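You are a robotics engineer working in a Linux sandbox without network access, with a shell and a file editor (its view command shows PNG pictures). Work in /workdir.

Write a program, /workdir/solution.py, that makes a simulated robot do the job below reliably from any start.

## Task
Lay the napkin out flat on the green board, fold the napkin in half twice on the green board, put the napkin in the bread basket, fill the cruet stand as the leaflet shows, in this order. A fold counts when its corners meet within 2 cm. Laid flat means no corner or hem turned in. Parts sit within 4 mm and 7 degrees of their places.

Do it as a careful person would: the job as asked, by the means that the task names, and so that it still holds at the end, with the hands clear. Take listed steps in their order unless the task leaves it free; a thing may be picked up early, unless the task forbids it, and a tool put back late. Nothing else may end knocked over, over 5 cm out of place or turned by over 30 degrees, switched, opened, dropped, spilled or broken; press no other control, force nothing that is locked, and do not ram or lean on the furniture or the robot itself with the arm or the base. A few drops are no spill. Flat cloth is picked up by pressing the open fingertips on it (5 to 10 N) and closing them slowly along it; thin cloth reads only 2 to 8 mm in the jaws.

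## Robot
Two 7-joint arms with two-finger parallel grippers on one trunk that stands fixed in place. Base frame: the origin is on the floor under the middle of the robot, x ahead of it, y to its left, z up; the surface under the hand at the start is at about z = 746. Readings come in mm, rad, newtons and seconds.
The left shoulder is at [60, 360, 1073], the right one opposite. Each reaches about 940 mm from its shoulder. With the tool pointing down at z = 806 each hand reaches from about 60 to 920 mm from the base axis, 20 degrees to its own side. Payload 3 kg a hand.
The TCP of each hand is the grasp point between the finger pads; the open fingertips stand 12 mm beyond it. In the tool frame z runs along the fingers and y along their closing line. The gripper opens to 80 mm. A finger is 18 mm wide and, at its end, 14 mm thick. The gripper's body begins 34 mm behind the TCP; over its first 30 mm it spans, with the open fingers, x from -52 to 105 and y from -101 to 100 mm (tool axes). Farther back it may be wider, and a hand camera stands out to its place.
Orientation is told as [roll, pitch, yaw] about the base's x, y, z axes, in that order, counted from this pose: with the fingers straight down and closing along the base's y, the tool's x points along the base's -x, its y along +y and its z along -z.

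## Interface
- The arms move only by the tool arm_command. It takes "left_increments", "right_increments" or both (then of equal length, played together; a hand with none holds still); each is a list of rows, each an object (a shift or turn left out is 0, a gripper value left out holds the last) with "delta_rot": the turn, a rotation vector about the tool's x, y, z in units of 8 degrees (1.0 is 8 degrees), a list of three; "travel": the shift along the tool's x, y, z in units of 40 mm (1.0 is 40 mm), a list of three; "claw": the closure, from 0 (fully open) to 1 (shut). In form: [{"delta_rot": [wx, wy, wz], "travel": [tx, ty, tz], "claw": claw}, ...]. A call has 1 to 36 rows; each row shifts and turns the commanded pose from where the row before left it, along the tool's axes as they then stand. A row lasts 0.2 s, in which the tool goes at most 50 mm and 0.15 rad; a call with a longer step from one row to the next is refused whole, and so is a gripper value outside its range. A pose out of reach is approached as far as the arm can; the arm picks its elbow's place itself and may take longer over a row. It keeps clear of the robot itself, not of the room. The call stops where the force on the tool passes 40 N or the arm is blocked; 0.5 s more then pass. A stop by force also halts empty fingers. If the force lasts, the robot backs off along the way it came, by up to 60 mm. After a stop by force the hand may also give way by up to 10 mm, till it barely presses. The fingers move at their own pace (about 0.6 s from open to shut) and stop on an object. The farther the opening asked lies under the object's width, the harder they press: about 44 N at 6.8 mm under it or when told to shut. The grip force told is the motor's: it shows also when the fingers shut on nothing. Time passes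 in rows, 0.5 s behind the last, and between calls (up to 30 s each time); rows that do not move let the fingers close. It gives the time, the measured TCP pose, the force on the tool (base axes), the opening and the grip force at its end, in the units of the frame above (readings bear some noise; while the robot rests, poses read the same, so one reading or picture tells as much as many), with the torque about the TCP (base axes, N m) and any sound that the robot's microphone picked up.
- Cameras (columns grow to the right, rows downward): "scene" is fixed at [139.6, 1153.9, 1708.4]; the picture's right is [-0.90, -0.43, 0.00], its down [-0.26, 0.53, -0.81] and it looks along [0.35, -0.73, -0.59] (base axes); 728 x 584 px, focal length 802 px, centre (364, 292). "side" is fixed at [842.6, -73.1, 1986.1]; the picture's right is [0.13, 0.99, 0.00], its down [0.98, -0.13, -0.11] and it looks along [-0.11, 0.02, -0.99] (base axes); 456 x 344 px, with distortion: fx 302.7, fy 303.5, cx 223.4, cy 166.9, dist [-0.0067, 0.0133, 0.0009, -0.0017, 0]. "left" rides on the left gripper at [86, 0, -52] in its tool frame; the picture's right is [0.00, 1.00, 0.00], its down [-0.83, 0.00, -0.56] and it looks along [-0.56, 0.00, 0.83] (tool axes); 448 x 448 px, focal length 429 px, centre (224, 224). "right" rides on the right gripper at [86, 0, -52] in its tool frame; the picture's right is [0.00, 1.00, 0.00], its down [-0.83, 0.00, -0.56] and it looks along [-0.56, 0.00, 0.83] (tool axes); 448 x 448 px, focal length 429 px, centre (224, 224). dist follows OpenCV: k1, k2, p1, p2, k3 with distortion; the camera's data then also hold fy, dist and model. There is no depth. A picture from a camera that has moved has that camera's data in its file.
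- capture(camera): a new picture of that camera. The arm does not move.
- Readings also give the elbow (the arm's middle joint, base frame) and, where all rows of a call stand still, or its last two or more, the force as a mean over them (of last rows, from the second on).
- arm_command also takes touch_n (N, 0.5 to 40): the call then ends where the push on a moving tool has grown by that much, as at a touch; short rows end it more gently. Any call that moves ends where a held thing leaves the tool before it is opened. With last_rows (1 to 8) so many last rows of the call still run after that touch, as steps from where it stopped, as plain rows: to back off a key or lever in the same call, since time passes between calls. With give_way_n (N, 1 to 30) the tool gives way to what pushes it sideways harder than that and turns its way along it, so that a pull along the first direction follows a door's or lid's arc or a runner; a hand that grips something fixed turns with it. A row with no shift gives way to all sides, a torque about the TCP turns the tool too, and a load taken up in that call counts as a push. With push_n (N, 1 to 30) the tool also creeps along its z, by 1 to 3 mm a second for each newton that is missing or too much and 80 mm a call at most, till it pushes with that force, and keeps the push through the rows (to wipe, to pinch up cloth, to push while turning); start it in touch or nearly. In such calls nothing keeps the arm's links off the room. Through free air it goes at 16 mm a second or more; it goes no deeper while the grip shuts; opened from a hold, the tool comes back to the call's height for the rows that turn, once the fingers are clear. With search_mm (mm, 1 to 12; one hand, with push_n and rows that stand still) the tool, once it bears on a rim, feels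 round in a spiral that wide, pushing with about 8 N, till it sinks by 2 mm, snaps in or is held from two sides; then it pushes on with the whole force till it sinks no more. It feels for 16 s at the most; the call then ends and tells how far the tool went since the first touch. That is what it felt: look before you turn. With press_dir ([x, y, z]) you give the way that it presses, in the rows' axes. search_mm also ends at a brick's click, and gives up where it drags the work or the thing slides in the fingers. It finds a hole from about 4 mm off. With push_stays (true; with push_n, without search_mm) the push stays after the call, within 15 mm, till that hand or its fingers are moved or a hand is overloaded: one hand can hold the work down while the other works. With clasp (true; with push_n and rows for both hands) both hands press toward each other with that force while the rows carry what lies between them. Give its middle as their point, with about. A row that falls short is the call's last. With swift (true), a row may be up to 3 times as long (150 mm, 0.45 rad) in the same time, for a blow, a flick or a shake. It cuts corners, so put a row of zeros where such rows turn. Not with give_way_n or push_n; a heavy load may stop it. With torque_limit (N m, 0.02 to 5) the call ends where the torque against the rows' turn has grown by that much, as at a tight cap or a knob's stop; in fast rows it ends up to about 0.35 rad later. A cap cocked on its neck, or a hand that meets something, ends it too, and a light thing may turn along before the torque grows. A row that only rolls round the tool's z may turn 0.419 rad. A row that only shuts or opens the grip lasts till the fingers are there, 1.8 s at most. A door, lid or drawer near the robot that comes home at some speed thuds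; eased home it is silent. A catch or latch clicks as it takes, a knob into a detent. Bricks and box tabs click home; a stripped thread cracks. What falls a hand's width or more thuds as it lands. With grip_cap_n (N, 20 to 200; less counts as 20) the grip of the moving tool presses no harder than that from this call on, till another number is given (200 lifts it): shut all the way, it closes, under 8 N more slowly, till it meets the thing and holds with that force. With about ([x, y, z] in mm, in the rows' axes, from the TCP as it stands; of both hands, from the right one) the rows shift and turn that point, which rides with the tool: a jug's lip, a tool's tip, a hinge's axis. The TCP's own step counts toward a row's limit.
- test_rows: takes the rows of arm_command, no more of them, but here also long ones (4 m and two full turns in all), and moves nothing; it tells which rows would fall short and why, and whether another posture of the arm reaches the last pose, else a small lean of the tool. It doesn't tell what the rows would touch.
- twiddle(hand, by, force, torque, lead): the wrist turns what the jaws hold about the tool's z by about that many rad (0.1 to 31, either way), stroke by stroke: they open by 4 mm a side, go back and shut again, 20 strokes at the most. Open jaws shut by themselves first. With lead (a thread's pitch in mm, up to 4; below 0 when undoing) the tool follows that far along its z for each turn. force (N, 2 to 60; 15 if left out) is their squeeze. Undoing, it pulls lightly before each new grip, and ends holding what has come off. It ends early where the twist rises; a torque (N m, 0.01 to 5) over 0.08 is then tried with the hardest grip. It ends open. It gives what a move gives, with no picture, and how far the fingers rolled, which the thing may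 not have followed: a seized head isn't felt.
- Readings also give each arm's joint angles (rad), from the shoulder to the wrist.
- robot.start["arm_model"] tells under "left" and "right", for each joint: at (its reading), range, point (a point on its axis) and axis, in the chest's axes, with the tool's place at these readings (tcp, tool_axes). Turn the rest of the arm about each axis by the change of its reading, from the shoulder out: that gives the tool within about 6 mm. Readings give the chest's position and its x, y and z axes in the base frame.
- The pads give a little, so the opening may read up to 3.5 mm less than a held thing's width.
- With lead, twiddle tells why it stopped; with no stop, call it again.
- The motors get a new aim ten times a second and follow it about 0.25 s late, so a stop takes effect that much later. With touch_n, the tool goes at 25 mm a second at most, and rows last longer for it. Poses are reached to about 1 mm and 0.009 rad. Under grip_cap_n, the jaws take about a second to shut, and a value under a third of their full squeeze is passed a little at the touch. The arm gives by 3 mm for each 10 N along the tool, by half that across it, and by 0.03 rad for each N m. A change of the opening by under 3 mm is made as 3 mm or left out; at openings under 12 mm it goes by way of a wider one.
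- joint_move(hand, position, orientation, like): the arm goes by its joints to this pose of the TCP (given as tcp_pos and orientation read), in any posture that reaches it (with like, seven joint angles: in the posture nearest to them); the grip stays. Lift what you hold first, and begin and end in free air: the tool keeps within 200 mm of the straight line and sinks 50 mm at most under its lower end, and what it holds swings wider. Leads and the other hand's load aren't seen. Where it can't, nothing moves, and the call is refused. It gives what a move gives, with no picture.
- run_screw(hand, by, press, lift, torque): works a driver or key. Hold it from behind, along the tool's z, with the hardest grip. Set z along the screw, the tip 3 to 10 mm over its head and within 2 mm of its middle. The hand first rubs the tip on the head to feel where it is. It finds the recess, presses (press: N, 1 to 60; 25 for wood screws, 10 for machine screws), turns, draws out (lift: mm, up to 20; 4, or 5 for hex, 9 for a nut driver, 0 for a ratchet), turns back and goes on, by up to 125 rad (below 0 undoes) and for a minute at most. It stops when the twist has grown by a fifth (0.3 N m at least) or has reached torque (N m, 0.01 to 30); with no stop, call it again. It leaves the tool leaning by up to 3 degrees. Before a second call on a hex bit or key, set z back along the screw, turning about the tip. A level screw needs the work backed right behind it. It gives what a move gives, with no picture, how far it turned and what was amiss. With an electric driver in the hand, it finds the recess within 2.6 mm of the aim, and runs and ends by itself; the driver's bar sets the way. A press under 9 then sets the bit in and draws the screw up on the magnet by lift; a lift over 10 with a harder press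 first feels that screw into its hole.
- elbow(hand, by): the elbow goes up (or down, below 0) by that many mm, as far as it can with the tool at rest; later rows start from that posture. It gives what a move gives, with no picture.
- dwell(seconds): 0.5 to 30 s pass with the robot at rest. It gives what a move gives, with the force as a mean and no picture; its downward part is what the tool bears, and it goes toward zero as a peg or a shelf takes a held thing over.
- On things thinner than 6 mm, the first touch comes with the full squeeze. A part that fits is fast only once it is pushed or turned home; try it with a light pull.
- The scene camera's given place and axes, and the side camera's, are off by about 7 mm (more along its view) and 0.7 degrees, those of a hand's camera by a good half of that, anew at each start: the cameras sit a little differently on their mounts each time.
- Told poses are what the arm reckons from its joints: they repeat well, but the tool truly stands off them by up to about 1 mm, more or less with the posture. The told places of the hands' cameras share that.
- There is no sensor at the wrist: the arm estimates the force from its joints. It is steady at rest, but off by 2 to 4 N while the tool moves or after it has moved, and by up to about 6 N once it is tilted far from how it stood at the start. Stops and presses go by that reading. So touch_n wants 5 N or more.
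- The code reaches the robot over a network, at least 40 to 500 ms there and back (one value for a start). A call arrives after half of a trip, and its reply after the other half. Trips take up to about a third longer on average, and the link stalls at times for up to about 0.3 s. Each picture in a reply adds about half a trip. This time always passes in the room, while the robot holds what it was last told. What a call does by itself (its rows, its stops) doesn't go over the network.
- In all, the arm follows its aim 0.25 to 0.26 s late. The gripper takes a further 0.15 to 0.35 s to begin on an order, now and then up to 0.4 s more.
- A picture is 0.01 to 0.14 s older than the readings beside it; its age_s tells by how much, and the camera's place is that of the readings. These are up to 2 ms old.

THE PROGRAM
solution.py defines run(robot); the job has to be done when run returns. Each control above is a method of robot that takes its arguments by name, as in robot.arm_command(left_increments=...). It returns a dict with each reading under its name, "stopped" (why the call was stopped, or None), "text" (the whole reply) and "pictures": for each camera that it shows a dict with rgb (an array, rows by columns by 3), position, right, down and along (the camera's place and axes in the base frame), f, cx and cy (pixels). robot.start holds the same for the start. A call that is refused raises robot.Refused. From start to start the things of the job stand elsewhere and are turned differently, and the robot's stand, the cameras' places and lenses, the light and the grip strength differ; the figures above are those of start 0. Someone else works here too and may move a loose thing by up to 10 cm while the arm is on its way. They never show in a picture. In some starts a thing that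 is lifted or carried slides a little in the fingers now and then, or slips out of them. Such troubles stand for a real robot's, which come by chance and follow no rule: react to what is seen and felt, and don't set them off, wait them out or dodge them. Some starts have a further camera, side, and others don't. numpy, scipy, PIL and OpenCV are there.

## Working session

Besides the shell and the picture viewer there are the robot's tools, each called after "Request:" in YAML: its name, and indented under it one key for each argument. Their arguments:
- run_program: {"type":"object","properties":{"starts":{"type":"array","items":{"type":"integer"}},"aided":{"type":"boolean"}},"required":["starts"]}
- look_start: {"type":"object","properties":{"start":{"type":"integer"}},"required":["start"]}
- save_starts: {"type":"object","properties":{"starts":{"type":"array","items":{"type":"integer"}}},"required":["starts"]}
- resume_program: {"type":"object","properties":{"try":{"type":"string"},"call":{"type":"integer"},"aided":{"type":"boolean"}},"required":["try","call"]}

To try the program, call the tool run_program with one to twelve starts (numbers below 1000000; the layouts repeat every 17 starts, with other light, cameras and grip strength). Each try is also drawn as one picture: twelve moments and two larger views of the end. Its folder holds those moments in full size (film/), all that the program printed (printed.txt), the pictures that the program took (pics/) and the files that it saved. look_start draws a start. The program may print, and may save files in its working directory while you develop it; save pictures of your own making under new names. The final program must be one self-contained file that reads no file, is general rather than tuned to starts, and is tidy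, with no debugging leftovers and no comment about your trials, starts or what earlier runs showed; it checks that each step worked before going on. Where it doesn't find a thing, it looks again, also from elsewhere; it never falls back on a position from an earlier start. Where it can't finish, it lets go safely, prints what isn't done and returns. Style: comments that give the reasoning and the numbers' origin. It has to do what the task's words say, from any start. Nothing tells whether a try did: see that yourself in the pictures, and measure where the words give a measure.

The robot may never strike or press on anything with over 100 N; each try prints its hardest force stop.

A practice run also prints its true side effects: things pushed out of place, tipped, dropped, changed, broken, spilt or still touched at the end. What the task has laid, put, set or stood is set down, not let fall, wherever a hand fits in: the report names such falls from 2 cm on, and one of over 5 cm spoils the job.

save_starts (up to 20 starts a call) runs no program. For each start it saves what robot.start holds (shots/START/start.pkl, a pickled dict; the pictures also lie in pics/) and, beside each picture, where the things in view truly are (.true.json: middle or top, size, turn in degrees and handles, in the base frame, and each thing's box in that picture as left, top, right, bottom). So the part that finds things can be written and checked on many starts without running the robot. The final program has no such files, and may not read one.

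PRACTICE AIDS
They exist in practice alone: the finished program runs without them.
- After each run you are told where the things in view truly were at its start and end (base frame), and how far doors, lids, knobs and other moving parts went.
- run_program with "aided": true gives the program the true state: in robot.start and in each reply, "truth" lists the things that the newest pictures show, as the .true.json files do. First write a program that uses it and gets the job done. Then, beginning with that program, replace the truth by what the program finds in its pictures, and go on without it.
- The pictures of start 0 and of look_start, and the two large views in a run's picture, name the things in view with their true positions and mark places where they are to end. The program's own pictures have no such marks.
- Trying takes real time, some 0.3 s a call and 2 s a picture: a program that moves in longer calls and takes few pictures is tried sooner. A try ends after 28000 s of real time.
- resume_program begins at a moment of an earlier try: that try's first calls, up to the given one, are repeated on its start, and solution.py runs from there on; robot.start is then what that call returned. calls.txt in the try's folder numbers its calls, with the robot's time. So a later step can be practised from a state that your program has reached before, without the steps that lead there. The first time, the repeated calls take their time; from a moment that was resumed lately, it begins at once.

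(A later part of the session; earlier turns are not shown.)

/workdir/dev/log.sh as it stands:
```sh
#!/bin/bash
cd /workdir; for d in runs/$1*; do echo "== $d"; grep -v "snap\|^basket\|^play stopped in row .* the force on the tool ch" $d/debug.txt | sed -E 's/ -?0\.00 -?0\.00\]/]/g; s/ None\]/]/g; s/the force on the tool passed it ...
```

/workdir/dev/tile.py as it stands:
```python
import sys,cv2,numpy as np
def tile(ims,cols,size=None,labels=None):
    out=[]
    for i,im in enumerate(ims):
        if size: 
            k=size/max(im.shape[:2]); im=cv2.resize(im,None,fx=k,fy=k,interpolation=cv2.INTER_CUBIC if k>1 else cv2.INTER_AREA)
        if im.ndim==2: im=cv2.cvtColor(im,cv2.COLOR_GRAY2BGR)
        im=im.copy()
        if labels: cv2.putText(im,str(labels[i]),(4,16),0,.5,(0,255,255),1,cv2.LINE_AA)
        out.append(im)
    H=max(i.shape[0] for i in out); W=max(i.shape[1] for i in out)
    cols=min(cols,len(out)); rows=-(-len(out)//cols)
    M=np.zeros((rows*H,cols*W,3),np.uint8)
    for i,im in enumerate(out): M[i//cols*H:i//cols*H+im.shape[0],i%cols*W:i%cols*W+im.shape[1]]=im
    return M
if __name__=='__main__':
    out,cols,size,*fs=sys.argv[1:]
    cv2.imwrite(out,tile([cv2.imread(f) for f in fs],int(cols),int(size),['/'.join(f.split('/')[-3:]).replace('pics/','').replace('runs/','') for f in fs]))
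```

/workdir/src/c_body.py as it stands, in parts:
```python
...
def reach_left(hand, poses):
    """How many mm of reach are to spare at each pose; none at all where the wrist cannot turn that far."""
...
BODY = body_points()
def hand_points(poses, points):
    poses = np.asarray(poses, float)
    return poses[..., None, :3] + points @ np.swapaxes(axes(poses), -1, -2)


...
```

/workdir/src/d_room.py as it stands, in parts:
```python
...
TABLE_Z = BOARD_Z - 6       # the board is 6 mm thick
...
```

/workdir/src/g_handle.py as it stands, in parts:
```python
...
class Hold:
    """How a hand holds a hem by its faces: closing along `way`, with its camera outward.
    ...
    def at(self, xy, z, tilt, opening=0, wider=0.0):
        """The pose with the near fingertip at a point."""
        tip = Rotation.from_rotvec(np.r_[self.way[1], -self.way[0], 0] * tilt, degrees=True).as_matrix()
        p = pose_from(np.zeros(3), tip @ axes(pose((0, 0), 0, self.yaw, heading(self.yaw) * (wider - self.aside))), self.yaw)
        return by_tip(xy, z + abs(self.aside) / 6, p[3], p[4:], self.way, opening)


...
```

```bash
cd /workdir && dev/log.sh 098 220 | grep -v "^   true" | grep -v "^    j" ; cat src/i_parts.py src/j_cruet.py
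```

```text
== runs/098_start55
FOLD 2 25.0 2.50
scoop None [2.00 2.00] [-5.5 -2.52] [[0.48 2.55 -1.95 0.43] [0.75 2.71 -2.08 0.53]]
moved {left:[0.00 -30] right:[30 0.00]} {left:18.0 right:18.0} {left:[616 49] right:[616 -119]}
  true [[542 -359 741] [592 -427 747] [527 -515 741] [419 -317 741]]
FOLD 1 -37 47
scoop None [2.00 2.00] [0.00 20.0] [[0.07 2.53 -1.69 0.32] [0.51 2.85 -1.69 0.63]]
moved {left:[0.00 -30] right:[30 0.00]} {left:18.0 right:18.0} {left:[616 70] right:[616 -264]}
  true [[542 -359 741] [592 -427 747] [527 -515 741] [419 -317 741]]
SERVE
unwind right [360 -500 1090 0.00] [-0.45 -0.71 0.01 2.67 0.01 1.18 -0.45] [-0.30 -0.10 0.10 0.06 0.11 0.23]
scoop None [2.00] [2.75] [[0.81 2.73 -1.94 0.61]]
== runs/098_start60
FOLD 2 -39 1.80
scoop None [2.00 2.00] [-4.0 -4.0] [[0.46 2.61 -2.01 0.41] [0.28 2.61 -2.05 0.35]]
moved {left:[0.00 -30] right:[-30 -30]} {left:18.0 right:18.0} {left:[615 84] right:[615 -84]}
  true [[546 -254 741] [580 -345 742] [464 -397 741] [376 -181 741]]
FOLD 1 -37 46
scoop None [2.00 2.00] [5.8 4.9] [[0.25 2.72 -1.83 0.41] [-0.20 2.70 -1.86 0.28]]
moved {left:[0.00 -30] right:[-30 -30]} {left:18.0 right:18.0} {left:[615 169] right:[615 -165]}
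  true [[546 -254 741] [580 -345 742] [464 -397 741] [376 -181 741]]
SERVE
scoop None [2.00] [0.00] [[-0.10 2.52 -1.62 0.27]]
== runs/098_start61
FOLD 2 10.0 1.90
scoop None [2.00 2.00] [-4.7 -3.3] [[0.91 2.72 -2.01 0.65] [0.45 2.69 -1.97 0.43]]
moved {left:[-30 -30] right:[0.00 -30]} {left:18.0 right:18.0} {left:[566 84] right:[566 -84]}
  true [[445 -323 741] [507 -377 742] [435 -461 741] [297 -278 741]]
FOLD 1 -37 46
  !! 28  [right(row 6: the arm would meet the robot's body; short by 4.0 mm] sw [5 3]
scoop the left hand fell short by 17 mm [79 80] [1.30 20.0] [[0.24 2.67 -1.87 0.39] [0.16 2.82 -1.44 0.55]]
SERVE
scoop None [2.00] [0.00] [[0.30 2.68 -1.83 0.41]]


# ----------------------------------------------------------------------------- seeing the cruet set

class Part:
    """A part of the cruet set. Sizes in mm, heights from its foot, all measured in side views."""

    def __init__(self, name, hole, ring, rims, profile, grip, hues=None):
        self.name = name
        self.hole = np.array(hole, float)   # its place in the stand, as the leaflet and the coloured rings show
        self.ring = ring                    # inner and outer radius of that ring
        self.rims = rims                    # (height, radius) of the circles that show as edges from above
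        self.profile = np.array(profile)    # (height, radius) up its side; the first stretch is the coloured body
        self.grip = grip                    # (height, radius) where the pads hold it
        self.hues = hues                    # degrees; none for the white and the black shaker
        self.height, self.radius = profile[-1][0], profile[0][1]

    def posts(self, xy, foot):
        return [Post(xy, max(low[1], high[1]), foot + high[0]) for low, high in zip(self.profile, self.profile[1:])]

    def hull(self, xy, foot):
        return np.array([np.r_[xy + heading(a) * radius, foot + z] for a in range(0, 360, 30)
                         for z, radius in [*self.profile, self.profile[:2].mean(0)]])


BOTTLE = ([(2, 21), (40, 21), (77, 21), (121, 10.3)],
          [(0, 21), (77, 21), (88, 15), (97, 10), (121, 10.3), (123, 3), (140, 3)], (117, 10.3))
SHAKER = ([(2, 16), (30, 16), (62, 16.5), (66, 10)], [(0, 16), (52, 16), (62, 16.5), (66, 12)], (61, 16.5))
PARTS = [
    Part("chilli oil bottle", (0, 36), (13.6, 17), [(2, 13), (35, 13), (68, 13), (97, 8.2)],
         [(0, 13), (66, 13), (83, 8), (98, 8.2)], (94, 8.2), (8, 24)),
    Part("oil cruet", (-55.5, 30), (21.6, 24.8), *BOTTLE, (52, 85)),
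    Part("vinegar cruet", (55.5, 30), (21.6, 24.8), *BOTTLE, (-14, 7)),
    Part("toothpick holder", (0, -31.5), (16.6, 20), [(2, 16), (25, 16), (49, 16)],
         [(0, 16), (49, 16), (50, 10), (62, 10)], (47, 16), (21, 38)),
    Part("salt shaker", (-53.5, -31.5), (16.6, 20), *SHAKER),
    Part("pepper shaker", (53.5, -31.5), (16.6, 20), *SHAKER),
]
SALT, PEPPER = PARTS[-2:]
PLATE_Z = TABLE_Z + 27      # the stand's upper plate
FLOOR_Z = TABLE_Z + 8       # and its lower one, on which the parts stand


def edge_field(plan):
    """Edges as complex numbers at twice their direction, scaled by the contrast round about."""
    light = np.log(np.maximum(plan.rgb, 0) + 20)
    across, down = (ndimage.gaussian_filter(light, (0.8, 0.8, 0), order=o) for o in ((0, 1, 0), (1, 0, 0)))
    contrast = ndimage.gaussian_filter((across ** 2 + down ** 2).sum(-1), 2.5) + 6e-4
    return ((across + 1j * down) ** 2).sum(-1) / contrast * plan.seen


def circle_response(plan, field, radius, waves=2):
    """How well a circle of that radius round each point runs along edges; with no waves, the field's mean on it."""
    reach = math.ceil(radius * plan.scale) + 2
    offset = np.arange(-reach, reach + 1) + 1j * np.arange(-reach, reach + 1)[:, None]
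    band = np.exp(-(np.abs(offset) - radius * plan.scale) ** 2)
    return signal.fftconvolve(field, band * np.exp(-1j * waves * np.angle(offset)) / band.sum(), "same").real


def coloured_like(part, plan):
    hue, saturation, value = np.moveaxis(cv2.cvtColor(np.clip(cv2.blur(plan.rgb, (3, 3)), 0, 255), cv2.COLOR_RGB2HSV), -1, 0)
    if part.hues:
        return (saturation > 0.45) & (value > 25) & (np.abs(wrap(hue - np.mean(part.hues))) < np.ptp(part.hues) / 2)
    return (saturation < 0.4) | (value < 40)


def side_brightness(part, xy, view):
    """The body's brightness as a share of the cap's: from the lit side about 1 for salt and 0.5 for pepper."""
    side = on_level(np.tile(xy + unit(view.position[:2] - xy) * part.radius, (8, 1)), TABLE_Z + np.linspace(8, 38, 8))
    cap = on_level([xy + heading(a) * 0.8 * part.radius for a in range(0, 360, 30)], TABLE_Z + part.height - 2)
    return float(np.median(view.colours(side).mean(-1)) / np.median(view.colours(cap).mean(-1)))


def part_evidence(part, views, centre, half, scale=1.0, foot=TABLE_Z, sunk=False):
    """Maps of how well the part's rims and its colour are seen for each place where it might stand."""
    edges = colour = weight = 0.0
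    for view in views:
        circles = part.rims[-2:] if sunk else part.rims
        plans = [Plan(view, centre, half, foot + height, scale) for height, _ in circles]
        seen = np.all([plan.seen for plan in plans], 0)
        rims = np.mean([circle_response(plan, edge_field(plan), r) for plan, (_, r) in zip(plans, circles)], 0)
        # The lower body shows past the cap, more of it the more aslant it is seen.
        size = 2 * round(0.7 * part.radius * scale) + 1
        body = np.mean([cv2.blur(coloured_like(part, plan).astype(np.float32), (size, size)) for plan in plans[:2]], 0)
        edges, colour, weight = edges + rims * seen, colour + body * seen, weight + seen
    return plans[0].xy, edges / np.maximum(weight, 1), colour / np.maximum(weight, 1), weight


def peak(xy, score):
    """The place of a map's highest value, between its pixels, and that value."""
    best = np.unravel_index(np.argmax(score), score.shape)
    near = (score > 0.9 * score[best]) & (np.linalg.norm(xy - xy[best], axis=-1) < 3)
    weights = np.where(near, score - 0.9 * score[best], 0) + 1e-12 * near
    return (np.tensordot(weights, xy, 2) / weights.sum() if near.any() else xy[best]), float(score[best])


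def find_stand(views, centre, half, yaws, scale=1.0, least_seen=6.0):
    """Where the stand's rings lie best on edges, and how well (0.7 to 1.8). So many rings' worth must be in sight."""
    edges, seen = ({part.ring: 0.0 for part in PARTS} for _ in range(2))
    for view in views:
        plan = Plan(view, centre, half, PLATE_Z, scale)
        field = edge_field(plan)
        for ring in edges:
            edges[ring] += np.mean([circle_response(plan, field, radius) for radius in ring], 0, np.float32)
            seen[ring] += circle_response(plan, plan.seen, np.mean(ring), 0).astype(np.float32)

    def fit(xy, yaw):
        found, shown = (sum(plan.at(maps[part.ring], xy + rotation(yaw) @ part.hole) for part in PARTS) for maps in (edges, seen))
        return found / np.maximum(shown, least_seen)

    grid = plan.xy[::round(2 * scale), ::round(2 * scale)].reshape(-1, 2)
    grid = grid[np.linalg.norm(grid - centre, axis=-1) < half - 90]
    scores = np.array([fit(grid, yaw) for yaw in yaws])
    turn, spot = np.unravel_index(np.argmax(scores), scores.shape)
    # A single given yaw is kept as it is.
    free = len(yaws) > 1
    best = optimize.minimize(lambda x: -fit(grid[None, spot] + x[:2], yaws[turn] + free * x[2])[0], np.zeros(3), method="Nelder-Mead",
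                             options={"initial_simplex": np.eye(4, 3, -1), "xatol": 0.02})
    return Block(grid[spot] + best.x[:2], yaws[turn] + free * best.x[2], (88, 60), PLATE_Z), -best.fun


def find_parts(wanted, views, centre, half, room_at):
    """Where the wanted parts stand; the two shakers are not told apart. `room_at` gives the free room round points."""
    spots = {}
    for part in sorted(wanted, key=lambda p: p.hues is None):
        xy, edges, colour, weight = part_evidence(part, views, centre, half)
        room = np.min([room_at(on_level(xy, TABLE_Z + 10))] +
                      [np.linalg.norm(xy - spot, axis=-1) - other.radius for other, spot in spots.items()], 0)
        # A part's own rims score 0.5 to 1.1 and chance edges under 0.45; a second view makes it surer.
        spot, score = peak(xy, edges * (0.3 + colour) * np.minimum(weight, 2.5) ** 0.5 *
                           (room > part.radius - 4) * (edges > 0.42) * (colour > 0.2))
        if score > 0.45:
            spots[part] = spot
    return spots


def find_leaflet(views, board):
    """The leaflet's foot is a long step from the table to bright paper. Unseen, it is taken to touch the board."""
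    def step(leaflet):
        lines = on_level(leaflet.foot.world([[(u, v) for u in (-7, -3, 3, 7)] for v in range(-90, 91, 6)]), TABLE_Z)
        rises = [np.log(view.colours(lines[view.shows(lines).all(1)]).mean(-1) + 10) @ [-0.5, -0.5, 0.5, 0.5] for view in views]
        return np.clip(np.concatenate(rises), 0, 0.6).sum() / max(len(np.concatenate(rises)), len(lines))

    best = max((Leaflet(board, gap, turn) for gap in range(-10, 90, 3) for turn in range(-12, 13, 2)), key=step)
    return best if step(best) > 0.2 else Leaflet(board)


def find_lying(part, views, centre, half, step, level=TABLE_Z, room_at=None):
    """Where a part may lie on its side: a block whose first axis runs from foot to cap, and how well it fits (about 1)."""
    plans = [Plan(view, centre, half, level + part.radius) for view in views]
    weight = np.maximum(sum(plan.seen for plan in plans), 1)
    field = ndimage.gaussian_filter(sum(edge_field(plan) for plan in plans) / weight, 0.7)
    colour = 0.0
    for plan in plans:
        light = cv2.blur(plan.rgb.max(-1), (3, 3))
        light /= np.maximum(cv2.medianBlur(light.clip(0, 255).astype(np.uint8), 121), 1)
        shade = light > 1.15 if part is SALT else light < 0.8 if part is PEPPER else True
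        colour = colour + (coloured_like(part, plan) & shade & plan.seen) / weight
    # The template, as complex numbers: both sides, the foot, and on a shaker the two ends of its cap.
    side = (part.profile - [part.height / 2, 0]) @ [1, 1j]
    lines = [side, side.conj()] + [[end, end.conjugate()] for end in side[[0] if part.hues else [0, 1, 3]]]
    lines = [np.array([(a + (b - a) * k, b - a) for a, b in zip(line, line[1:])
                       for k in np.arange(0.5, abs(b - a), step) / abs(b - a)]).T for line in lines]
    body = (np.linspace(side[0].real + 3, side[1].real - 3, 8) + np.linspace(-0.7j, 0.7j, 5)[:, None] * part.radius).ravel()
    likely = (cv2.blur(colour, (part.radius,) * 2) > 0.4) & (np.abs(plans[0].xy - centre).max(-1) < half - 78)
    if room_at:
        likely &= room_at(on_level(plans[0].xy, TABLE_Z + 10)) > 8
    places = np.argwhere(likely & (np.indices(likely.shape).sum(0) % step == 0))

    def under(image, z):
        return image[places[:, :1] + z.imag.round().astype(int), places[:, 1:] + z.real.round().astype(int)]

    best = None, 0.0
    for yaw in range(0, 360, 2 * step) if len(places) else ():
        turn = np.exp(1j * math.radians(yaw))
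        edges = [-(under(field, z * turn) @ np.exp(-2j * np.angle(way * turn))).real / len(z) for z, way in lines]
        # The geometric mean asks for every line: two long edges side by side are not enough.
        score = np.exp(np.log(np.maximum(edges, 0.02)).mean(0)) * under(colour, body * turn).mean(1)
        if score.max() > best[1]:
            best = Block(plans[0].xy[tuple(places[np.argmax(score)])], yaw, (part.height / 2, part.radius),
                         level + 2 * part.radius), score.max()
    return best


# ----------------------------------------------------------------------------- filling the cruet stand

HOVER_Z = TABLE_Z + 180     # open fingertips clear the bottles' spouts by over 20 mm
JAW_ROOM = 9.0              # on each side of a part, coming down; half of it going up from the stand
# A hole leaves under 1 mm of play and the aim is good to 1.5 mm or so: places to try, nearest first.
HOLE_SEARCH = [np.zeros(2)] + [heading(a) * r for r, n in ((1.7, 60), (3.3, 30)) for a in range(0, 360, n)]


def best_grip(planner, poses, opening, obstacles):
    """Of some poses for the left hand, the cost and the one with most room that can also go straight up."""
    spare = np.minimum(reach_left("left", poses), reach_left("left", raised(poses, 60)))
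    poses, spare = poses[spare > 8], spare[spare > 8]
    if len(poses):
        near = [o for o in obstacles if o.distance(poses[0, :3]) < 330]
        gap = np.min([planner.clearance(raised(poses, dz), opening, near) for dz in (0, 14, 32)], 0)
        cost = 160 / np.maximum(gap, 0.1) + 300 / spare + np.linalg.norm(poses[:, 4:], axis=1) / 4 + np.abs(poses[:, 3] + 45) / 60
        if gap[np.argmin(cost)] > 2.5:
            return cost.min(), poses[np.argmin(cost)]
    return math.inf, None


def round_about(xy, z, lean):
    """The poses at a point that lean only about the closing line, so that the pads stay upright."""
    return np.array([pose(xy, z, yaw, heading(yaw) * lean) for yaw in range(-200, 130, 6)])


class Cruets:
    """Fills the stand with the left hand, bottles first, as the leaflet's steps go."""

    def __init__(self, worker):
        self.worker = worker
        self.stand = self.leaflet = None
        self.standing = {}      # the places of the parts that stand on the table
        self.lying = {}         # the blocks of those that have fallen over
        self.seated = []

    def solids(self, without=None):
        upright = [(part, xy, self.worker.surface(xy)) for part, xy in self.standing.items() if part is not without]
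        upright += [(part, self.stand.world(part.hole), FLOOR_Z) for part in self.seated]
        handle = Post(self.stand.world((0, 4)), 7, TABLE_Z + 114)
        return ([self.stand, handle, self.leaflet] + [post for part, *place in upright for post in part.posts(*place)] +
                [block for part, block in self.lying.items() if part is not without])

    def above_all(self):
        """The empty hand travels higher than any part, since parts may have been moved."""
        worker, board = self.worker, self.worker.board
        worker.obstacles = [Block(board.centre, board.yaw, (600, 900), TABLE_Z + 150), self.leaflet or Leaflet(board)]

    def room_at(self, points):
        """How far points are from where no loose part can be: the stand, the leaflet, before the table."""
        before = self.worker.board.local(points)[..., 0] + self.worker.board.half[0] + 45
        return np.min([self.stand.distance(points), self.leaflet.distance(points) + 10, before], 0)

    def survey(self):
        """Find stand, leaflet and parts from above; look from more places while something is missing."""
        worker, board = self.worker, self.worker.board
        self.above_all()
        wanted = [part for part in PARTS if part not in self.seated]
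        centre, views, known = board.world((0, 310)), [], self.standing
        for places in ([(-90, 290, -175, 0), (130, 300, -175, 0), (130, 490, -175, 0), (-90, 490, -175, 0)],
                       [(-120, 90, -175, 0), (90, 70, -175, 0), (40, 200, -60, 20), (60, 560, -110, 15), (0, 400, 0, 25)]):
            for *local, yaw, slant in places:
                with contextlib.suppress(GiveUp):
                    views.append(worker.look("left", on_level(board.world(local), TABLE_Z), 480, yaw, slant))
            self.leaflet, score = find_leaflet(views, board), 0
            if self.seated:
                _, score = find_stand([self.stand_view(copy.copy(v)) for v in views], self.stand.centre, 95, [self.stand.yaw], 1, 1.5)
            if score < 0.7:
                self.stand, score = find_stand(views, centre, 440, range(0, 360, 3))
            self.lying = {part: block for part in wanted if (block := self.search_lying(part, views, centre, 1))}
            self.standing = find_parts([part for part in wanted if part not in self.lying], views, centre, 400,
                                       lambda p: np.min([self.room_at(p)] + [b.distance(p) for b in self.lying.values()], 0))
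            debug("survey", score, self.stand.centre, self.stand.yaw, {p.name[:4]: s for p, s in self.standing.items()},
                  {p.name[:4]: (s.centre, s.yaw) for p, s in self.lying.items()})
            if score > 0.7 and len(self.standing) + len(self.lying) == len(wanted):
                break
        if score < 0.55:
            raise GiveUp("the cruet stand is not to be seen")
        shakers = [self.standing.pop(part) for part in (SALT, PEPPER) if part in self.standing]
        for xy in shakers:
            self.standing.setdefault(self.which_shaker(xy, known), xy)
        for part in set(wanted) - set(self.standing) - set(self.lying):
            if block := self.search_lying(part, views, centre, 4):
                self.lying[part] = block

    def search_lying(self, part, views, centre, tries):
        """Go over the likeliest places where the part may lie on its side, and make sure from close above."""
        empty = []
        for _ in range(tries):
            guess, score = find_lying(part, views, centre, 460, 3,
                                      room_at=lambda p: np.min([self.room_at(p)] + [e.distance(p) for e in empty], 0))
            if score < 0.2:
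                break
            with contextlib.suppress(GiveUp):
                view = self.worker.look("left", on_level(guess.centre, TABLE_Z + 20), 320, -170)
                block, score = find_lying(part, [view], guess.centre, 100, 1, self.worker.surface(guess.centre))
                debug("lying?", part.name, score)
                if score > 0.65:
                    return block
            empty.append(Post(guess.centre, 30, TABLE_Z + 100))
        return None

    def which_shaker(self, xy, known):
        """In its own shadow salt looks nearly as dark as pepper, so a shaker is seen from two sides."""
        for part in (SALT, PEPPER):
            if part in known and norm(known[part] - xy) < 10:
                return part
        light = max(side_brightness(SALT, xy, self.worker.look("left", on_level(xy, TABLE_Z + 30), 330, yaw, 25)) for yaw in (-70, 10))
        debug("shaker", light)
        return SALT if light > 0.75 else PEPPER

    def stand_view(self, view):
        """The view without what the seated parts, the stand's handle and a held part cover."""
        for part in self.seated:
            view.hide(part.hull(self.stand.world(part.hole), FLOOR_Z))
        view.hide([np.r_[self.stand.world((0, 4)) + heading(a) * radius, z] for a in range(0, 360, 45)
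                   for z, radius in ((PLATE_Z, 3), (TABLE_Z + 113, 7))])
        if len(self.worker.load):
            view.hide(hand_points(self.worker.at("left"), self.worker.load))
        return view

    def stands_in_hole(self, part):
        """Seen aslant, a cap lies well beside its ring in the picture, so an empty hole is not taken for it."""
        self.above_all()
        hole = self.stand.world(part.hole)
        for yaw in (self.worker.aim["left"][3], -120, 0):
            view = self.worker.look("left", on_level(hole, FLOOR_Z + part.height), 260, yaw, 24)
            xy, edges, _, _ = part_evidence(part, [view], hole, 30, 2, FLOOR_Z, sunk=True)
            spot, score = peak(xy, edges * (np.linalg.norm(xy - hole, axis=-1) < 5))
            debug("  in", part.name, score, spot - hole)
            if score > 0.42:
                return True
        return False

    def plan(self, part):
        """The poses that take the part and that seat it: the same lean for both keeps it upright."""
        solids, xy, (height, radius) = self.solids(part), self.standing[part], part.grip
        options = [(best_grip(self.worker, round_about(xy, self.worker.surface(xy) + height, lean), 2 * (radius + JAW_ROOM), solids),
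                    best_grip(self.worker, round_about(self.stand.world(part.hole), FLOOR_Z + height, lean), 2 * radius + JAW_ROOM, solids))
                   for lean in range(-48, 49, 6)]
        (_, take), (_, seat) = min(options, key=lambda pair: pair[0][0] + pair[1][0])
        if take is None or seat is None:
            raise GiveUp(f"the hand has no room round the {part.name}")
        return take, seat

    def close_on(self, p, radius, fast_to):
        """Come down from the hover with open jaws, feeling for the last stretch, and grip."""
        worker, opening = self.worker, 2 * (radius + JAW_ROOM)
        stopped = (worker.move({"left": [raised(p, HOVER_Z - p[2]), raised(p, fast_to)]}, 20, opening) or
                   worker.move({"left": p}, 4, touch_n=12))
        if not stopped:
            worker.grip(["left"], np.r_[np.linspace(opening, 2 * radius, 4), 0, 0], grip_cap_n=200)
        debug("grip", stopped, worker.width("left"), worker.at("left") - p)
        return not stopped and self.holds(radius)

    def holds(self, radius):
        return -6 < self.worker.width("left") - 2 * radius < 3

    def take(self, part, p):
        """Look once more from just above, then grip the part. False if it is no longer there."""
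        worker = self.worker
        self.above_all()
        if worker.go({"left": raised(p, HOVER_Z - p[2])}, 2 * (part.grip[1] + JAW_ROOM)):
            return False
        xy, edges, colour, _ = part_evidence(part, [worker.picture("left")], p[:2], 30, 2, p[2] - part.grip[0])
        spot, score = peak(xy, edges * (colour > 0.2))
        debug("hover", part.name, score, spot - p[:2])
        if score < 0.42 or norm(spot - p[:2]) > 10:
            return False
        p[:2] = spot
        return self.close_on(p, part.grip[1], part.height - part.grip[0] + 16)

    def carry(self, goal, radius, rise):
        """Lift what is held and bring it to a pose; False if it is lost on the way."""
        worker = self.worker
        stopped = worker.move({"left": raised(worker.aim["left"], rise)}, 15)
        stopped = stopped or not self.holds(radius) or worker.go({"left": goal}, step=30)
        debug("carry", stopped, worker.width("left"), worker.at("left"))
        return not stopped and self.holds(radius)

    def lower(self, p, start):
        """Down until the held part touches; slowly, since a stop comes 0.25 s late. Returns the height left."""
        worker = self.worker
        over = np.r_[p[:2], worker.aim["left"][2], p[3:]]
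        if not worker.move({"left": [over, raised(p, start)]}, 15):
            worker.move({"left": raised(p, -8)}, 2, touch_n=6)
        return worker.at("left")[2] - p[2]

    def seat(self, part, p):
        """Carry the held part over its hole and let it down. False if it was lost or did not go in."""
        worker = self.worker
        # From 125 mm up the camera sees the hole beyond the part's foot.
        if not self.carry(raised(p, 125), part.grip[1], 45):
            return False
        stand, score = find_stand([self.stand_view(worker.picture("left"))], self.stand.centre, 100, [self.stand.yaw], 2, 1.5)
        debug("stand", score, stand.centre - self.stand.centre)
        if score < 0.5 or norm(stand.centre - self.stand.centre) > 6:
            return False
        start = 42
        for offset in HOLE_SEARCH:
            p[:2] = stand.world(part.hole) + offset
            # The upper plate is 19 mm over the floor. A foot that rubs in the hole goes on if the hand yields.
            first = self.lower(p, start)
            if first > 3:
                worker.grip(["left"], [0] * 10, push_n=8, give_way_n=2, press_dir=(-axes(p)[2]).tolist())
            height = worker.at("left")[2] - p[2]
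            debug("down", first, worker.at("left") - p, worker.force("left"))
            if height < 10 or not self.holds(part.grip[1]):
                return self.holds(part.grip[1])
            start = height + 7
            worker.move({"left": raised(worker.aim["left"], start + p[2] - worker.aim["left"][2])}, 10)
        return False

    def let_go(self, radius):
        worker = self.worker
        worker.grip(["left"], [2 * radius + JAW_ROOM] * 4)
        worker.load = np.zeros((0, 3))
        worker.move({"left": raised(worker.aim["left"], max(HOVER_Z - worker.aim["left"][2], 0))}, 20)

    def move_in(self, part):
        """One try with a standing part. If it does not go in, it is set down again where it stood."""
        worker, radius = self.worker, part.grip[1]
        take, seat = self.plan(part)
        done = False
        if self.take(part, take):
            worker.obstacles = self.solids(part)
            worker.load = (part.hull(take[:2], take[2] - part.grip[0]) - take[:3]) @ axes(take)
            done = self.seat(part, seat)
            if not done and self.holds(radius) and self.carry(raised(take, 50), radius, 30):
                self.lower(take, 25)
        self.let_go(radius)
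        return done

    def stand_up(self, part):
        """Set a fallen part on its foot on the free board; if the hand has no room for that, first lay it there.

        Held by the cap with the tool leaning 52 degrees toward the cap's end, a quarter turn stands it up."""
        worker, block, solids = self.worker, self.lying[part], self.solids(part)
        places = [worker.board.world((u, v)) for u in (-60, 40, -140) for v in (40, -60, 110)]
        xy = max(places, key=lambda place: min(min(o.distance(on_level(place, BOARD_Z + 10)) for o in solids), 130))
        z, (height, radius) = max(block.top - part.radius, block.top - 2 * part.radius + 16.5), part.grip
        yaws = wrap(block.yaw) + np.array([-360, 0])
        poses = np.array([pose(block.world((height - 4 - part.height / 2, 0)), z, yaw, heading(yaw) * -52) for yaw in yaws])
        _, take = best_grip(worker, poses, 2 * (radius + JAW_ROOM), solids)
        _, put = best_grip(worker, round_about(xy, BOARD_Z + height - 4, 38), 2 * radius + JAW_ROOM, solids)
        upright = take is not None and put is not None
        if not upright:
            radius, middle = part.radius, block.world((-0.12 * part.height, 0))
            poses = np.array([pose(middle, z, yaw, heading(yaw) * lean) for yaw in np.r_[yaws, yaws + 180] for lean in range(-30, 31, 10)])
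            _, take = best_grip(worker, poses, 2 * (radius + JAW_ROOM), solids)
            if take is None:
                raise GiveUp(f"the hand has no room round the fallen {part.name}")
            turn = wrap(take[3] - 100 - block.yaw + 45) - 45 - take[3]
            put = pose(xy, z + BOARD_Z - worker.surface(middle), take[3] + turn, rotation(turn) @ take[4:])
        debug("stand up", part.name, upright, take, put)
        self.above_all()
        if not worker.go({"left": raised(take, HOVER_Z - take[2])}, 2 * (radius + JAW_ROOM)) and self.close_on(take, radius, 45):
            worker.obstacles = solids
            worker.load = (on_level(np.vstack([block.corners(), block.centre]), block.top - 2 * part.radius) - take[:3]) @ axes(take)
            if self.carry(raised(put, 30), radius, 40):
                debug("put", self.lower(put, 18))
                if upright:
                    del self.lying[part]
                    self.standing[part] = xy
            elif self.holds(radius) and self.carry(raised(take, 40), radius, 5):
                self.lower(take, 20)
        self.let_go(radius)

    def fill(self):
        self.survey()
        for part in PARTS:
            for _ in range(14):
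                if part in self.lying:
                    self.stand_up(part)
                if part not in self.lying and (part not in self.standing or self.move_in(part)) and self.stands_in_hole(part):
                    self.standing.pop(part, None)
                    self.seated.append(part)
                    break
                self.survey()
            else:
                raise GiveUp(f"the {part.name} is not in the cruet stand")
```

```bash
cd /workdir && ls runs/098_start61; sed -n 26,31p runs/098_start61/calls.txt | cut -c1-600; cat dev/base.py | head -30; cat > /tmp/t.py <<'E'
exec(open('dev/base.py').read())
for name,x,ys in (('L10',250,(-176,-160,-145)),('L4',300,(-226,-205)),('L9',300,(-126,))):
  for y in ys:
    H=Hold('right',np.array([1.,0]),np.array([x,y],float)); print(name,y,'aside',round(H.aside,1))
    for a in (0,8,14,20):
        H.aside=a
        P=[H.at(H.edge+(u,0),TABLE_Z+h,t,o) for u,h,t,o in ((-32,35,12,79),(-32,-19,21,79),(-7,-19,21,79),(-3,-9,29,79),(-3,6,29,79),(1,6,22,0),(10,50,20,0),(-30,16,20,70),(-30,40,14,70))]
        print('  ',a,np.round(reach_left('right',np.array(P))), np.round([hand_points(p,BODY)[:,2].min() for p in P[1:4]]))
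E
python /tmp/t.py
```

```text
calls.txt
debug.txt
film
film.png
pics
printed.txt
solution.py
26 50.9 s arm_command
27 52.7 s arm_command
28 54.8 s arm_command
29 56.8 s arm_command
30 60.0 s arm_command
31 61.0 s arm_command
import glob,json,os,sys,pickle
import numpy as np,cv2
sys.path.insert(0,'/workdir/dev')
from tile import tile
exec(''.join(open(f).read() for f in sorted(glob.glob('/workdir/src/[a-y]_*.py'))))
def loadpic(f):
    d=json.load(open(f[:-4]+'.json')); d['rgb']=cv2.imread(f)[...,::-1].copy(); return d
def loadview(f): return View(loadpic(f))
def save(name,im): cv2.imwrite('/workdir/view/'+name+'.png',im[...,::-1] if im.ndim==3 else im)
L10 -176 aside 20
   0 [-56. -33. -21. -32. -43. -43. -65. -56. -62.] [742. 742. 741.]
   8 [-40. -24. -12. -24. -33. -33. -50. -43. -46.] [740. 740. 739.]
   14 [-23. -11.   0. -12. -20. -19. -34. -28. -29.] [738. 738. 738.]
   20 [ -5.   5.  16.   4.  -3.  -3. -15. -10. -10.] [736. 736. 736.]
L10 -160 aside 20
   0 [-45. -24. -12. -24. -34. -34. -55. -46. -52.] [742. 742. 741.]
   8 [-28. -13.  -2. -13. -22. -22. -38. -32. -34.] [740. 740. 739.]
   14 [-11.   0.  11.  -0.  -8.  -8. -21. -16. -17.] [738. 738. 738.]
   20 [ 8. 17. 28. 17. 10. 10. -2.  3.  3.] [736. 736. 736.]
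L10 -145 aside 20
   0 [-35. -16.  -4. -15. -25. -25. -44. -36. -41.] [742. 742. 741.]
   8 [-16.  -3.   8.  -3. -11. -11. -26. -20. -22.] [740. 740. 739.]
   14 [ 1. 12. 22. 11.  4.  4. -9. -4. -4.] [738. 738. 738.]
   20 [21. 29. 39. 29. 22. 22. 11. 16. 16.] [736. 736. 736.]
L4 -226 aside 20
   0 [-51. -28. -13. -23. -34. -38. -61. -52. -58.] [742. 742. 741.]
   8 [-39. -24.  -9. -22. -31. -34. -52. -45. -47.] [740. 740. 739.]
   14 [-27. -16.  -1. -15. -24. -26. -41. -35. -35.] [738. 738. 738.]
   20 [-12.  -4.  11.  -4. -12. -14. -26. -22. -20.] [736. 736. 736.]
L4 -205 aside 20
   0 [-40. -20.  -5. -17. -27. -30. -52. -43. -48.] [742. 742. 741.]
   8 [-27. -14.   1. -12. -21. -24. -40. -34. -35.] [740. 740. 739.]
   14 [-14.  -5.  10.  -4. -12. -14. -28. -22. -21.] [738. 738. 738.]
   20 [  2.   9.  23.   9.   1.  -0. -12.  -7.  -5.] [736. 736. 736.]
L9 -126 aside 4.6
   0 [ 8. 20. 34. 22. 14. 11. -4.  2.  1.] [742. 742. 741.]
   8 [26. 34. 47. 34. 27. 25. 14. 18. 20.] [740. 740. 739.]
   14 [43. 48. 61. 48. 42. 40. 31. 34. 37.] [738. 738. 738.]
   20 [62. 65. 77. 65. 59. 58. 50. 53. 56.] [736. 736. 736.]
```

```bash
cd /workdir && cat src/e_survey.py src/f_napkin.py
```

```text
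# ----------------------------------------------------------------------------- board, table and cameras

BOARD_HALF = np.array([205.0, 210.0])       # the board measures 410 by 420 mm
BASKET_Z = TABLE_Z + 5                      # the floor of the bread basket


def enclosing_block(xy, top):
    """The smallest rectangle round some points, with its first axis the one nearer to the base's x."""
    centre, _, angle = cv2.minAreaRect(np.asarray(xy, np.float32))
    block = Block(centre, wrap(angle, 90), (0, 0), top)
    block.half = np.abs(block.local(xy)).max(0)
    return block


def find_basket(view):
    """The bread basket, 245 mm square and 40 mm high, is much browner than the table. None if it is not in full view."""
    plan = Plan(view, view.locate(view.centre, TABLE_Z), 300, TABLE_Z + 38)
    smooth = cv2.blur(plan.rgb, (3, 3))
    logs = np.log(np.maximum(smooth, 0) + 12)
    brown = logs[..., 0] - logs[..., 2]
    table = np.percentile(brown[plan.seen & ~is_green(smooth)], 35)
    mask = (brown > table + 0.25) & (pinkness(smooth) < 0.1) & plan.seen
    mask = largest(opened(ndimage.binary_fill_holes(closed(opened(mask, 2), 3)), 8))
    if mask.sum() < 200 ** 2:
        return None
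    box = enclosing_block(plan.xy[mask], TABLE_Z + 42)
    return Basket(box.centre, box.yaw, box.half, box.top) if np.abs(box.half - 122).max() < 12 else None


def board_in(views, around, half):
    """The rectangle round the largest green patch that the views show together, or None."""
    plans = [Plan(view, around, half, BOARD_Z) for view in views]
    green = np.any([is_green(cv2.blur(plan.rgb, (5, 5))) & plan.seen for plan in plans], 0)
    green = largest(opened(closed(green, 3), 28))
    return enclosing_block(plans[0].xy[green], BOARD_Z) if green.sum() > 150 ** 2 else None


def board_edges(view, board):
    """Pixels where the green ends, searched across the four sides of the expected board."""
    offsets = np.arange(-16, 16.1, 0.5)
    found = []
    for axis, sign in itertools.product((0, 1), (1, -1)):
        local = np.zeros((60, len(offsets), 2))
        local[..., 1 - axis] = np.linspace(-0.94, 0.94, 60)[:, None] * board.half[1 - axis]
        local[..., axis] = sign * (board.half[axis] + offsets)
        points = on_level(board.world(local), BOARD_Z)
        colours = view.colours(points)
        for line, colour, shown in zip(points, colours, view.shows(points).all(1)):
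            green = ndimage.uniform_filter1d(colour[:, 1] - colour[:, 0], 3)
            inside, beyond = np.median(green[:10]), np.median(green[-10:])
            if shown and is_green(colour[:10].mean(0)) and -0.02 < redness(colour[-10:].mean(0)) < 0.2:
                last = np.nonzero(green > (inside + beyond) / 2)[0][-1]
                if last < len(green) - 1:
                    part = (green[last] - (inside + beyond) / 2) / (green[last] - green[last + 1])
                    found.append((*view.project(line[last] + part * (line[last + 1] - line[last])), axis, sign))
    return np.reshape(found, (-1, 4))


def calibrate(views, board):
    """Fit the board and both cameras' mounts to the board's edges, seen by each hand from several sides."""
    def unpack(x):
        return {"left": x[:6], "right": x[6:12]}, Block(x[12:14], x[14], x[15:17], BOARD_Z)

    def beyond(x):
        mounts, block = unpack(x)
        parts = []
        for (hand, view), points in zip(views, edges):
            view.correct(mounts[hand])
            axis, sign = points[:, 2].astype(int), points[:, 3]
            # The outline is the board's rounded top edge, or its foot where the camera sees that side.
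            parts.append(np.minimum(*[sign * block.local(view.locate(points[:, :2], z))[np.arange(len(axis)), axis]
                                      for z in (BOARD_Z - 1, TABLE_Z + 1)]) - block.half[axis])
        return np.concatenate(parts)

    def misfit(x):
        # The mounts are off by some 3 mm (more along the view) and 0.3 degrees. The 50 or so points of an edge
        # share the arm's error of about 0.7 mm, so together they count as one measurement. The board's size
        # tells how far away the cameras are, unless it is plainly another board.
        size = x[15:17] - BOARD_HALF
        return np.r_[x[:12] / np.tile([3, 3, 7, 0.3, 0.3, 0.3], 2), weights * beyond(x) / 0.7 / math.sqrt(50),
                     size / 0.5 * (np.abs(board.half - BOARD_HALF).max() < 8)]

    x = np.r_[np.zeros(12), board.centre, board.yaw, board.half]
    for spread in (10, 3, 2):
        edges = [board_edges(view, unpack(x)[1]) for _, view in views]
        weights = 1 / (1 + (beyond(x) / spread) ** 2)
        x = optimize.least_squares(misfit, x, x_scale="jac").x
    errors = np.abs(beyond(x))
    if len(errors) < 400 or np.median(errors) > 1.5:
        raise GiveUp("the board's edges do not fit a rectangle")
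    return unpack(x)


class Worker(Planner):
    """The arms with their cameras, and what they have found out about the table."""

    def __init__(self, robot):
        super().__init__(robot)
        self.mounts = {hand: np.zeros(6) for hand in HANDS}
        self.board = self.basket = None
        self.table_edge = -BOARD_HALF[0] - 40      # along the board's first axis

    def surface(self, xy):
        if self.basket and self.basket.covers(xy):
            return BASKET_Z
        return BOARD_Z if self.board.covers(xy) else TABLE_Z

    def picture(self, hand):
        """The hand camera's view, without what the other arm covers."""
        view = View(self.robot.capture(camera=hand)["pictures"][hand], self.mounts[hand], self.width(hand))
        other = other_hand(hand)
        body, wrist = hand_points(self.at(other), BODY), wrist_centres(other, self.at(other))
        ball = box_points((-60, 60), (-60, 60), (-60, 60), 120)
        for solid in (body[BODY[:, 2] > -125], np.vstack([body[BODY[:, 2] <= -125], wrist + ball]),
                      np.vstack([wrist + ball, self.now[other + "_elbow"] + ball])):
            view.hide(solid)
        return view

    def look(self, hand, target, distance, yaw, slant=0.0):
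        """A picture of a point, from as near to the wished side as the arm gets. Empty hands only."""
        wishes = sorted(itertools.product((0, 20, -20, 45, -45, 90, -90), (0, 8, 16, 24, -8, -16), (1, 0.9, 1.15)),
                        key=lambda w: abs(w[0]) / 3 + abs(w[1]) + 100 * abs(w[2] - 1))
        poses = np.array([camera_pose(target, distance * far, yaw + turn, slant + more) for turn, more, far in wishes])
        poses = poses[reach_left(hand, poses) > 15]
        for p in poses[self.clearance(poses, 80) > 20][:4]:
            if not self.go({hand: p}, 80) or self.clearance(self.at(hand), 80) > 20 > norm(self.at(hand)[:3] - p[:3]) / 3:
                return self.picture(hand)
        raise GiveUp(f"the {hand} hand finds no place to look from")

    def overview(self):
        """The whole board from straight above; yaw 180 holds the camera out beyond the hand."""
        self.go({"left": REST["left"]})
        return self.look("right", on_level(self.board.world((-15, 0)), BOARD_Z), 500, 180)

    def find_board(self):
        """Roughly from the first pictures, then from above, searching the table if need be."""
        self.obstacles = [Block((700, 0), 0, (450, 900), 900)]
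        views = [View(picture, opening=80 if name in HANDS else None) for name, picture in self.robot.start["pictures"].items()]
        guess = board_in(views, (600, 0), 550)
        self.go({"left": REST["left"]})
        for spot in ([guess.centre] if guess else []) + [(600, 0), (600, 300), (600, -300)]:
            for _ in range(3):
                guess = board_in([self.look("right", on_level(spot, BOARD_Z) - [15, 0, 0], 520, 180)], spot, 400)
                if guess is None:
                    break
                if norm(guess.centre - spot) < 25:
                    return guess
                spot = guess.centre
        raise GiveUp("no green board is to be seen")

    def survey(self):
        self.board = self.find_board()
        self.keep_to_board()
        views = []
        for hand, side in (("right", 1), ("left", -1)):
            for local, distance, yaw, slant in (((-15, 0), 500, 180, 0), ((0, 0), 480, 100, 15), ((0, 0), 520, 15, 25),
                                                ((-165, -165), 240, 45, 15), ((-165, -165), 240, 150, 0)):
                with contextlib.suppress(GiveUp):
                    views.append((hand, self.look(hand, on_level(self.board.world(local), BOARD_Z), distance, yaw * side, slant)))
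            self.go({hand: REST[hand]})
        self.mounts, self.board = calibrate(views, self.board)
        self.keep_to_board()

    def keep_to_board(self):
        """Until they are found, bottles (140 mm) may stand anywhere left of the board, and low things right of it."""
        board = self.board
        self.obstacles = [Block(board.world((0, board.half[1] + 400)), board.yaw, (600, 400), TABLE_Z + 145), Leaflet(board),
                          self.basket or Block(board.world((0, -board.half[1] - 400)), board.yaw, (600, 400), TABLE_Z + 70)]

    def locate_basket(self):
        spots = [self.basket.centre] if self.basket else []
        for spot in [*spots, *self.board.world([(250, -360), (150, -360), (250, -260), (250, -450), (0, -360), (100, 0)])]:
            with contextlib.suppress(GiveUp):
                if basket := find_basket(self.look("right", on_level(spot, TABLE_Z + 20), 500, 170)):
                    debug("basket", basket.centre, basket.yaw, basket.half)
                    self.basket = basket
                    return self.keep_to_board()
        raise GiveUp("the bread basket is not to be seen")

    def feel_table_edge(self):
        """Touch the table's front with the shut fingers; the outer one stands 14 mm before the TCP."""
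        def spot(u, z):
            return pose(self.board.world((u, -60)), z, self.board.yaw + 90)
        for start in (self.table_edge - 34, self.table_edge - 70):
            if self.go({"right": spot(start, TABLE_Z + 50)}, 0) or self.move({"right": spot(start, TABLE_Z + 2)}, 5, touch_n=8):
                self.move({"right": spot(start, TABLE_Z + 50)}, 15)
                continue
            touched = self.move({"right": spot(-self.board.half[0] - 20, TABLE_Z + 2)}, 3, touch_n=6)
            edge = self.board.local(self.at("right"))[0] + 14
            debug("edge", edge, self.force("right"), touched)
            self.move({"right": [spot(edge - 24, TABLE_Z + 2), spot(edge - 24, TABLE_Z + 60)]}, 15)
            if touched:
                self.table_edge = edge
                return
        raise GiveUp("the table's front edge is not to be felt")


# ----------------------------------------------------------------------------- seeing the napkin

SIDE = 334.0            # the napkin is a square of 22 checks and a narrow stripe along each hem
CHECK = 14.7


class Napkin:
    """The cloth as one picture from above shows it."""

    def __init__(self, view, board):
        self.plan = plan = Plan(view, view.locate(view.centre, BOARD_Z), 360, BOARD_Z + 1)
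        self.pink = cv2.GaussianBlur(pinkness(plan.rgb), (0, 0), 0.8)
        on_board = board.covers(plan.xy, -4)
        # Left of the board stand red bottles. White checks are closed over where they look like the table.
        allowed = plan.seen & (board.local(plan.xy)[..., 1] < board.half[1] + 5)
        coloured = opened((self.pink > 0.14) & allowed, 1)
        plain = on_board & (self.pink > -0.25) & allowed
        cloth = opened(np.where(on_board, closed(plain, 2), closed(coloured | plain, 11)), 3)
        labels, count = ndimage.label(cloth)
        reds = np.bincount(labels[cloth & (self.pink > 0.5)], minlength=count + 1)
        self.mask = ndimage.binary_fill_holes(labels == np.argmax(reds)) & (reds.max() > 300)
        self.area = float(self.mask.sum())
        self.cut = plan.xy[self.mask & grown(~plan.seen, 3)]    # where the view ends before the cloth does
        if self.area:
            contour = max(cv2.findContours(self.mask.astype(np.uint8), cv2.RETR_EXTERNAL, cv2.CHAIN_APPROX_NONE)[0], key=len)
            self.outline = contour[:, 0] + plan.origin
            self.box = enclosing_block(self.outline, BOARD_Z)

    def quad(self):
        """Where lines fitted to the outline's four sides meet: far left, near left, near right and far right."""
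        local, lines = self.box.local(self.outline) / self.box.half, []
        for axis, sign in ((1, 1), (0, -1), (1, -1), (0, 1)):
            side = self.outline[(sign * local[:, axis] > 0.6) & (np.abs(local[:, 1 - axis]) < 0.75)]
            if len(side) < 40:
                return self.box.corners()
            dx, dy, x, y = cv2.fitLine(side.astype(np.float32), cv2.DIST_HUBER, 0, 0.01, 0.01).ravel()
            lines.append((-dy, dx, y * dx - x * dy))
        lines = np.array(lines, float)
        return np.array([np.linalg.lstsq(lines[[i - 1, i], :2], lines[[i - 1, i], 2], rcond=None)[0] for i in range(4)])

    def nearest(self, point):
        return self.outline[np.argmin(np.linalg.norm(self.outline - point, axis=1))]

    def inside(self, point, margin):
        """The nearest place that has cloth all round it for that far, or for as far as there is any."""
        depth = ndimage.distance_transform_edt(self.mask)
        places = self.plan.xy[depth >= min(margin, depth.max())]
        return places[np.argmin(np.linalg.norm(places - point, axis=1))]

    def edge(self, facing):
        """The left and the right end of what lies within 15 mm of a ruler that is pushed against the cloth along a bearing."""
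        ahead, aside = (self.outline @ rotation(facing)).T
        touching = aside[ahead < ahead.min() + 15]
        return np.array([[ahead.min(), touching.max()], [ahead.min(), touching.min()]]) @ rotation(facing).T

    def quad(self):
        """Where lines fitted to the outline's four sides meet: far left, near left, near right and far right."""
        local, lines = self.box.local(self.outline) / self.box.half, []
        for axis, sign in ((1, 1), (0, -1), (1, -1), (0, 1)):
            side = self.outline[(sign * local[:, axis] > 0.6) & (np.abs(local[:, 1 - axis]) < 0.75)]
            if len(side) < 40:
                return self.box.corners()
            dx, dy, x, y = cv2.fitLine(side.astype(np.float32), cv2.DIST_HUBER, 0, 0.01, 0.01).ravel()
            lines.append((-dy, dx, y * dx - x * dy))
        lines = np.array(lines, float)
        return np.array([np.linalg.lstsq(lines[[i - 1, i], :2], lines[[i - 1, i], 2], rcond=None)[0] for i in range(4)])

    def nearest(self, point):
        return self.outline[np.argmin(np.linalg.norm(self.outline - point, axis=1))]

    def edges(self):
        """The straight stretches of the outline's hull, as pairs of ends that run anticlockwise."""
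        hull = cv2.convexHull(self.outline.astype(np.float32))
        ends = cv2.approxPolyDP(hull, 9, True)[:, 0].astype(float)
        return list(zip(ends, np.roll(ends, -1, 0)))

    def gap_to_outline(self, points):
        return np.linalg.norm(np.asarray(points)[..., None, :] - self.outline, axis=-1).min(-1)

    def sides(self):
        """The lengths of the quad's left, near, right and far side."""
        return np.linalg.norm(self.quad - np.roll(self.quad, -1, 0), axis=1)

    def dents(self):
        """How far the outline stays from each of the quad's corners, and from its sides at the worst place."""
        along = np.linspace(self.quad, np.roll(self.quad, 1, 0), 12)[2:-2]
        return self.gap_to_outline(self.quad), self.gap_to_outline(along).max()

    def unevenness(self):
        """The worst local stretch of the checks inside the quad. A flap that lies on top breaks their even run."""
        along = np.stack(np.meshgrid(*[np.arange(7, side - 7, 2.0) for side in (self.sides()[::2].mean(), self.sides()[1::2].mean())]))
        s, t = (along / (along.max((1, 2), keepdims=True) + 8))[..., None]
        a, b, c, d = self.quad
        values = self.plan.at(self.pink, (a + (b - a) * s) * (1 - t) + (d + (c - d) * s) * t)
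        values -= ndimage.gaussian_filter(values, 8)
        waves = ndimage.gaussian_filter(values * np.exp(-1j * math.pi / CHECK * along), (0, 5, 5), mode="constant")[:, 4:-4, 4:-4]
        slips = [np.angle(shifted / waves[:, 1:, 1:]) for shifted in (waves[:, :-1, 1:], waves[:, 1:, :-1])]
        return float(np.hypot(*slips).max()) / 2 * CHECK / math.pi

    def lies_open(self):
        """No hem is turned in, which would shorten two sides by at least a check."""
        return self.area > 0.94 * SIDE ** 2 and self.sides().min() > SIDE - 11 and self.dents()[1] < 12
```

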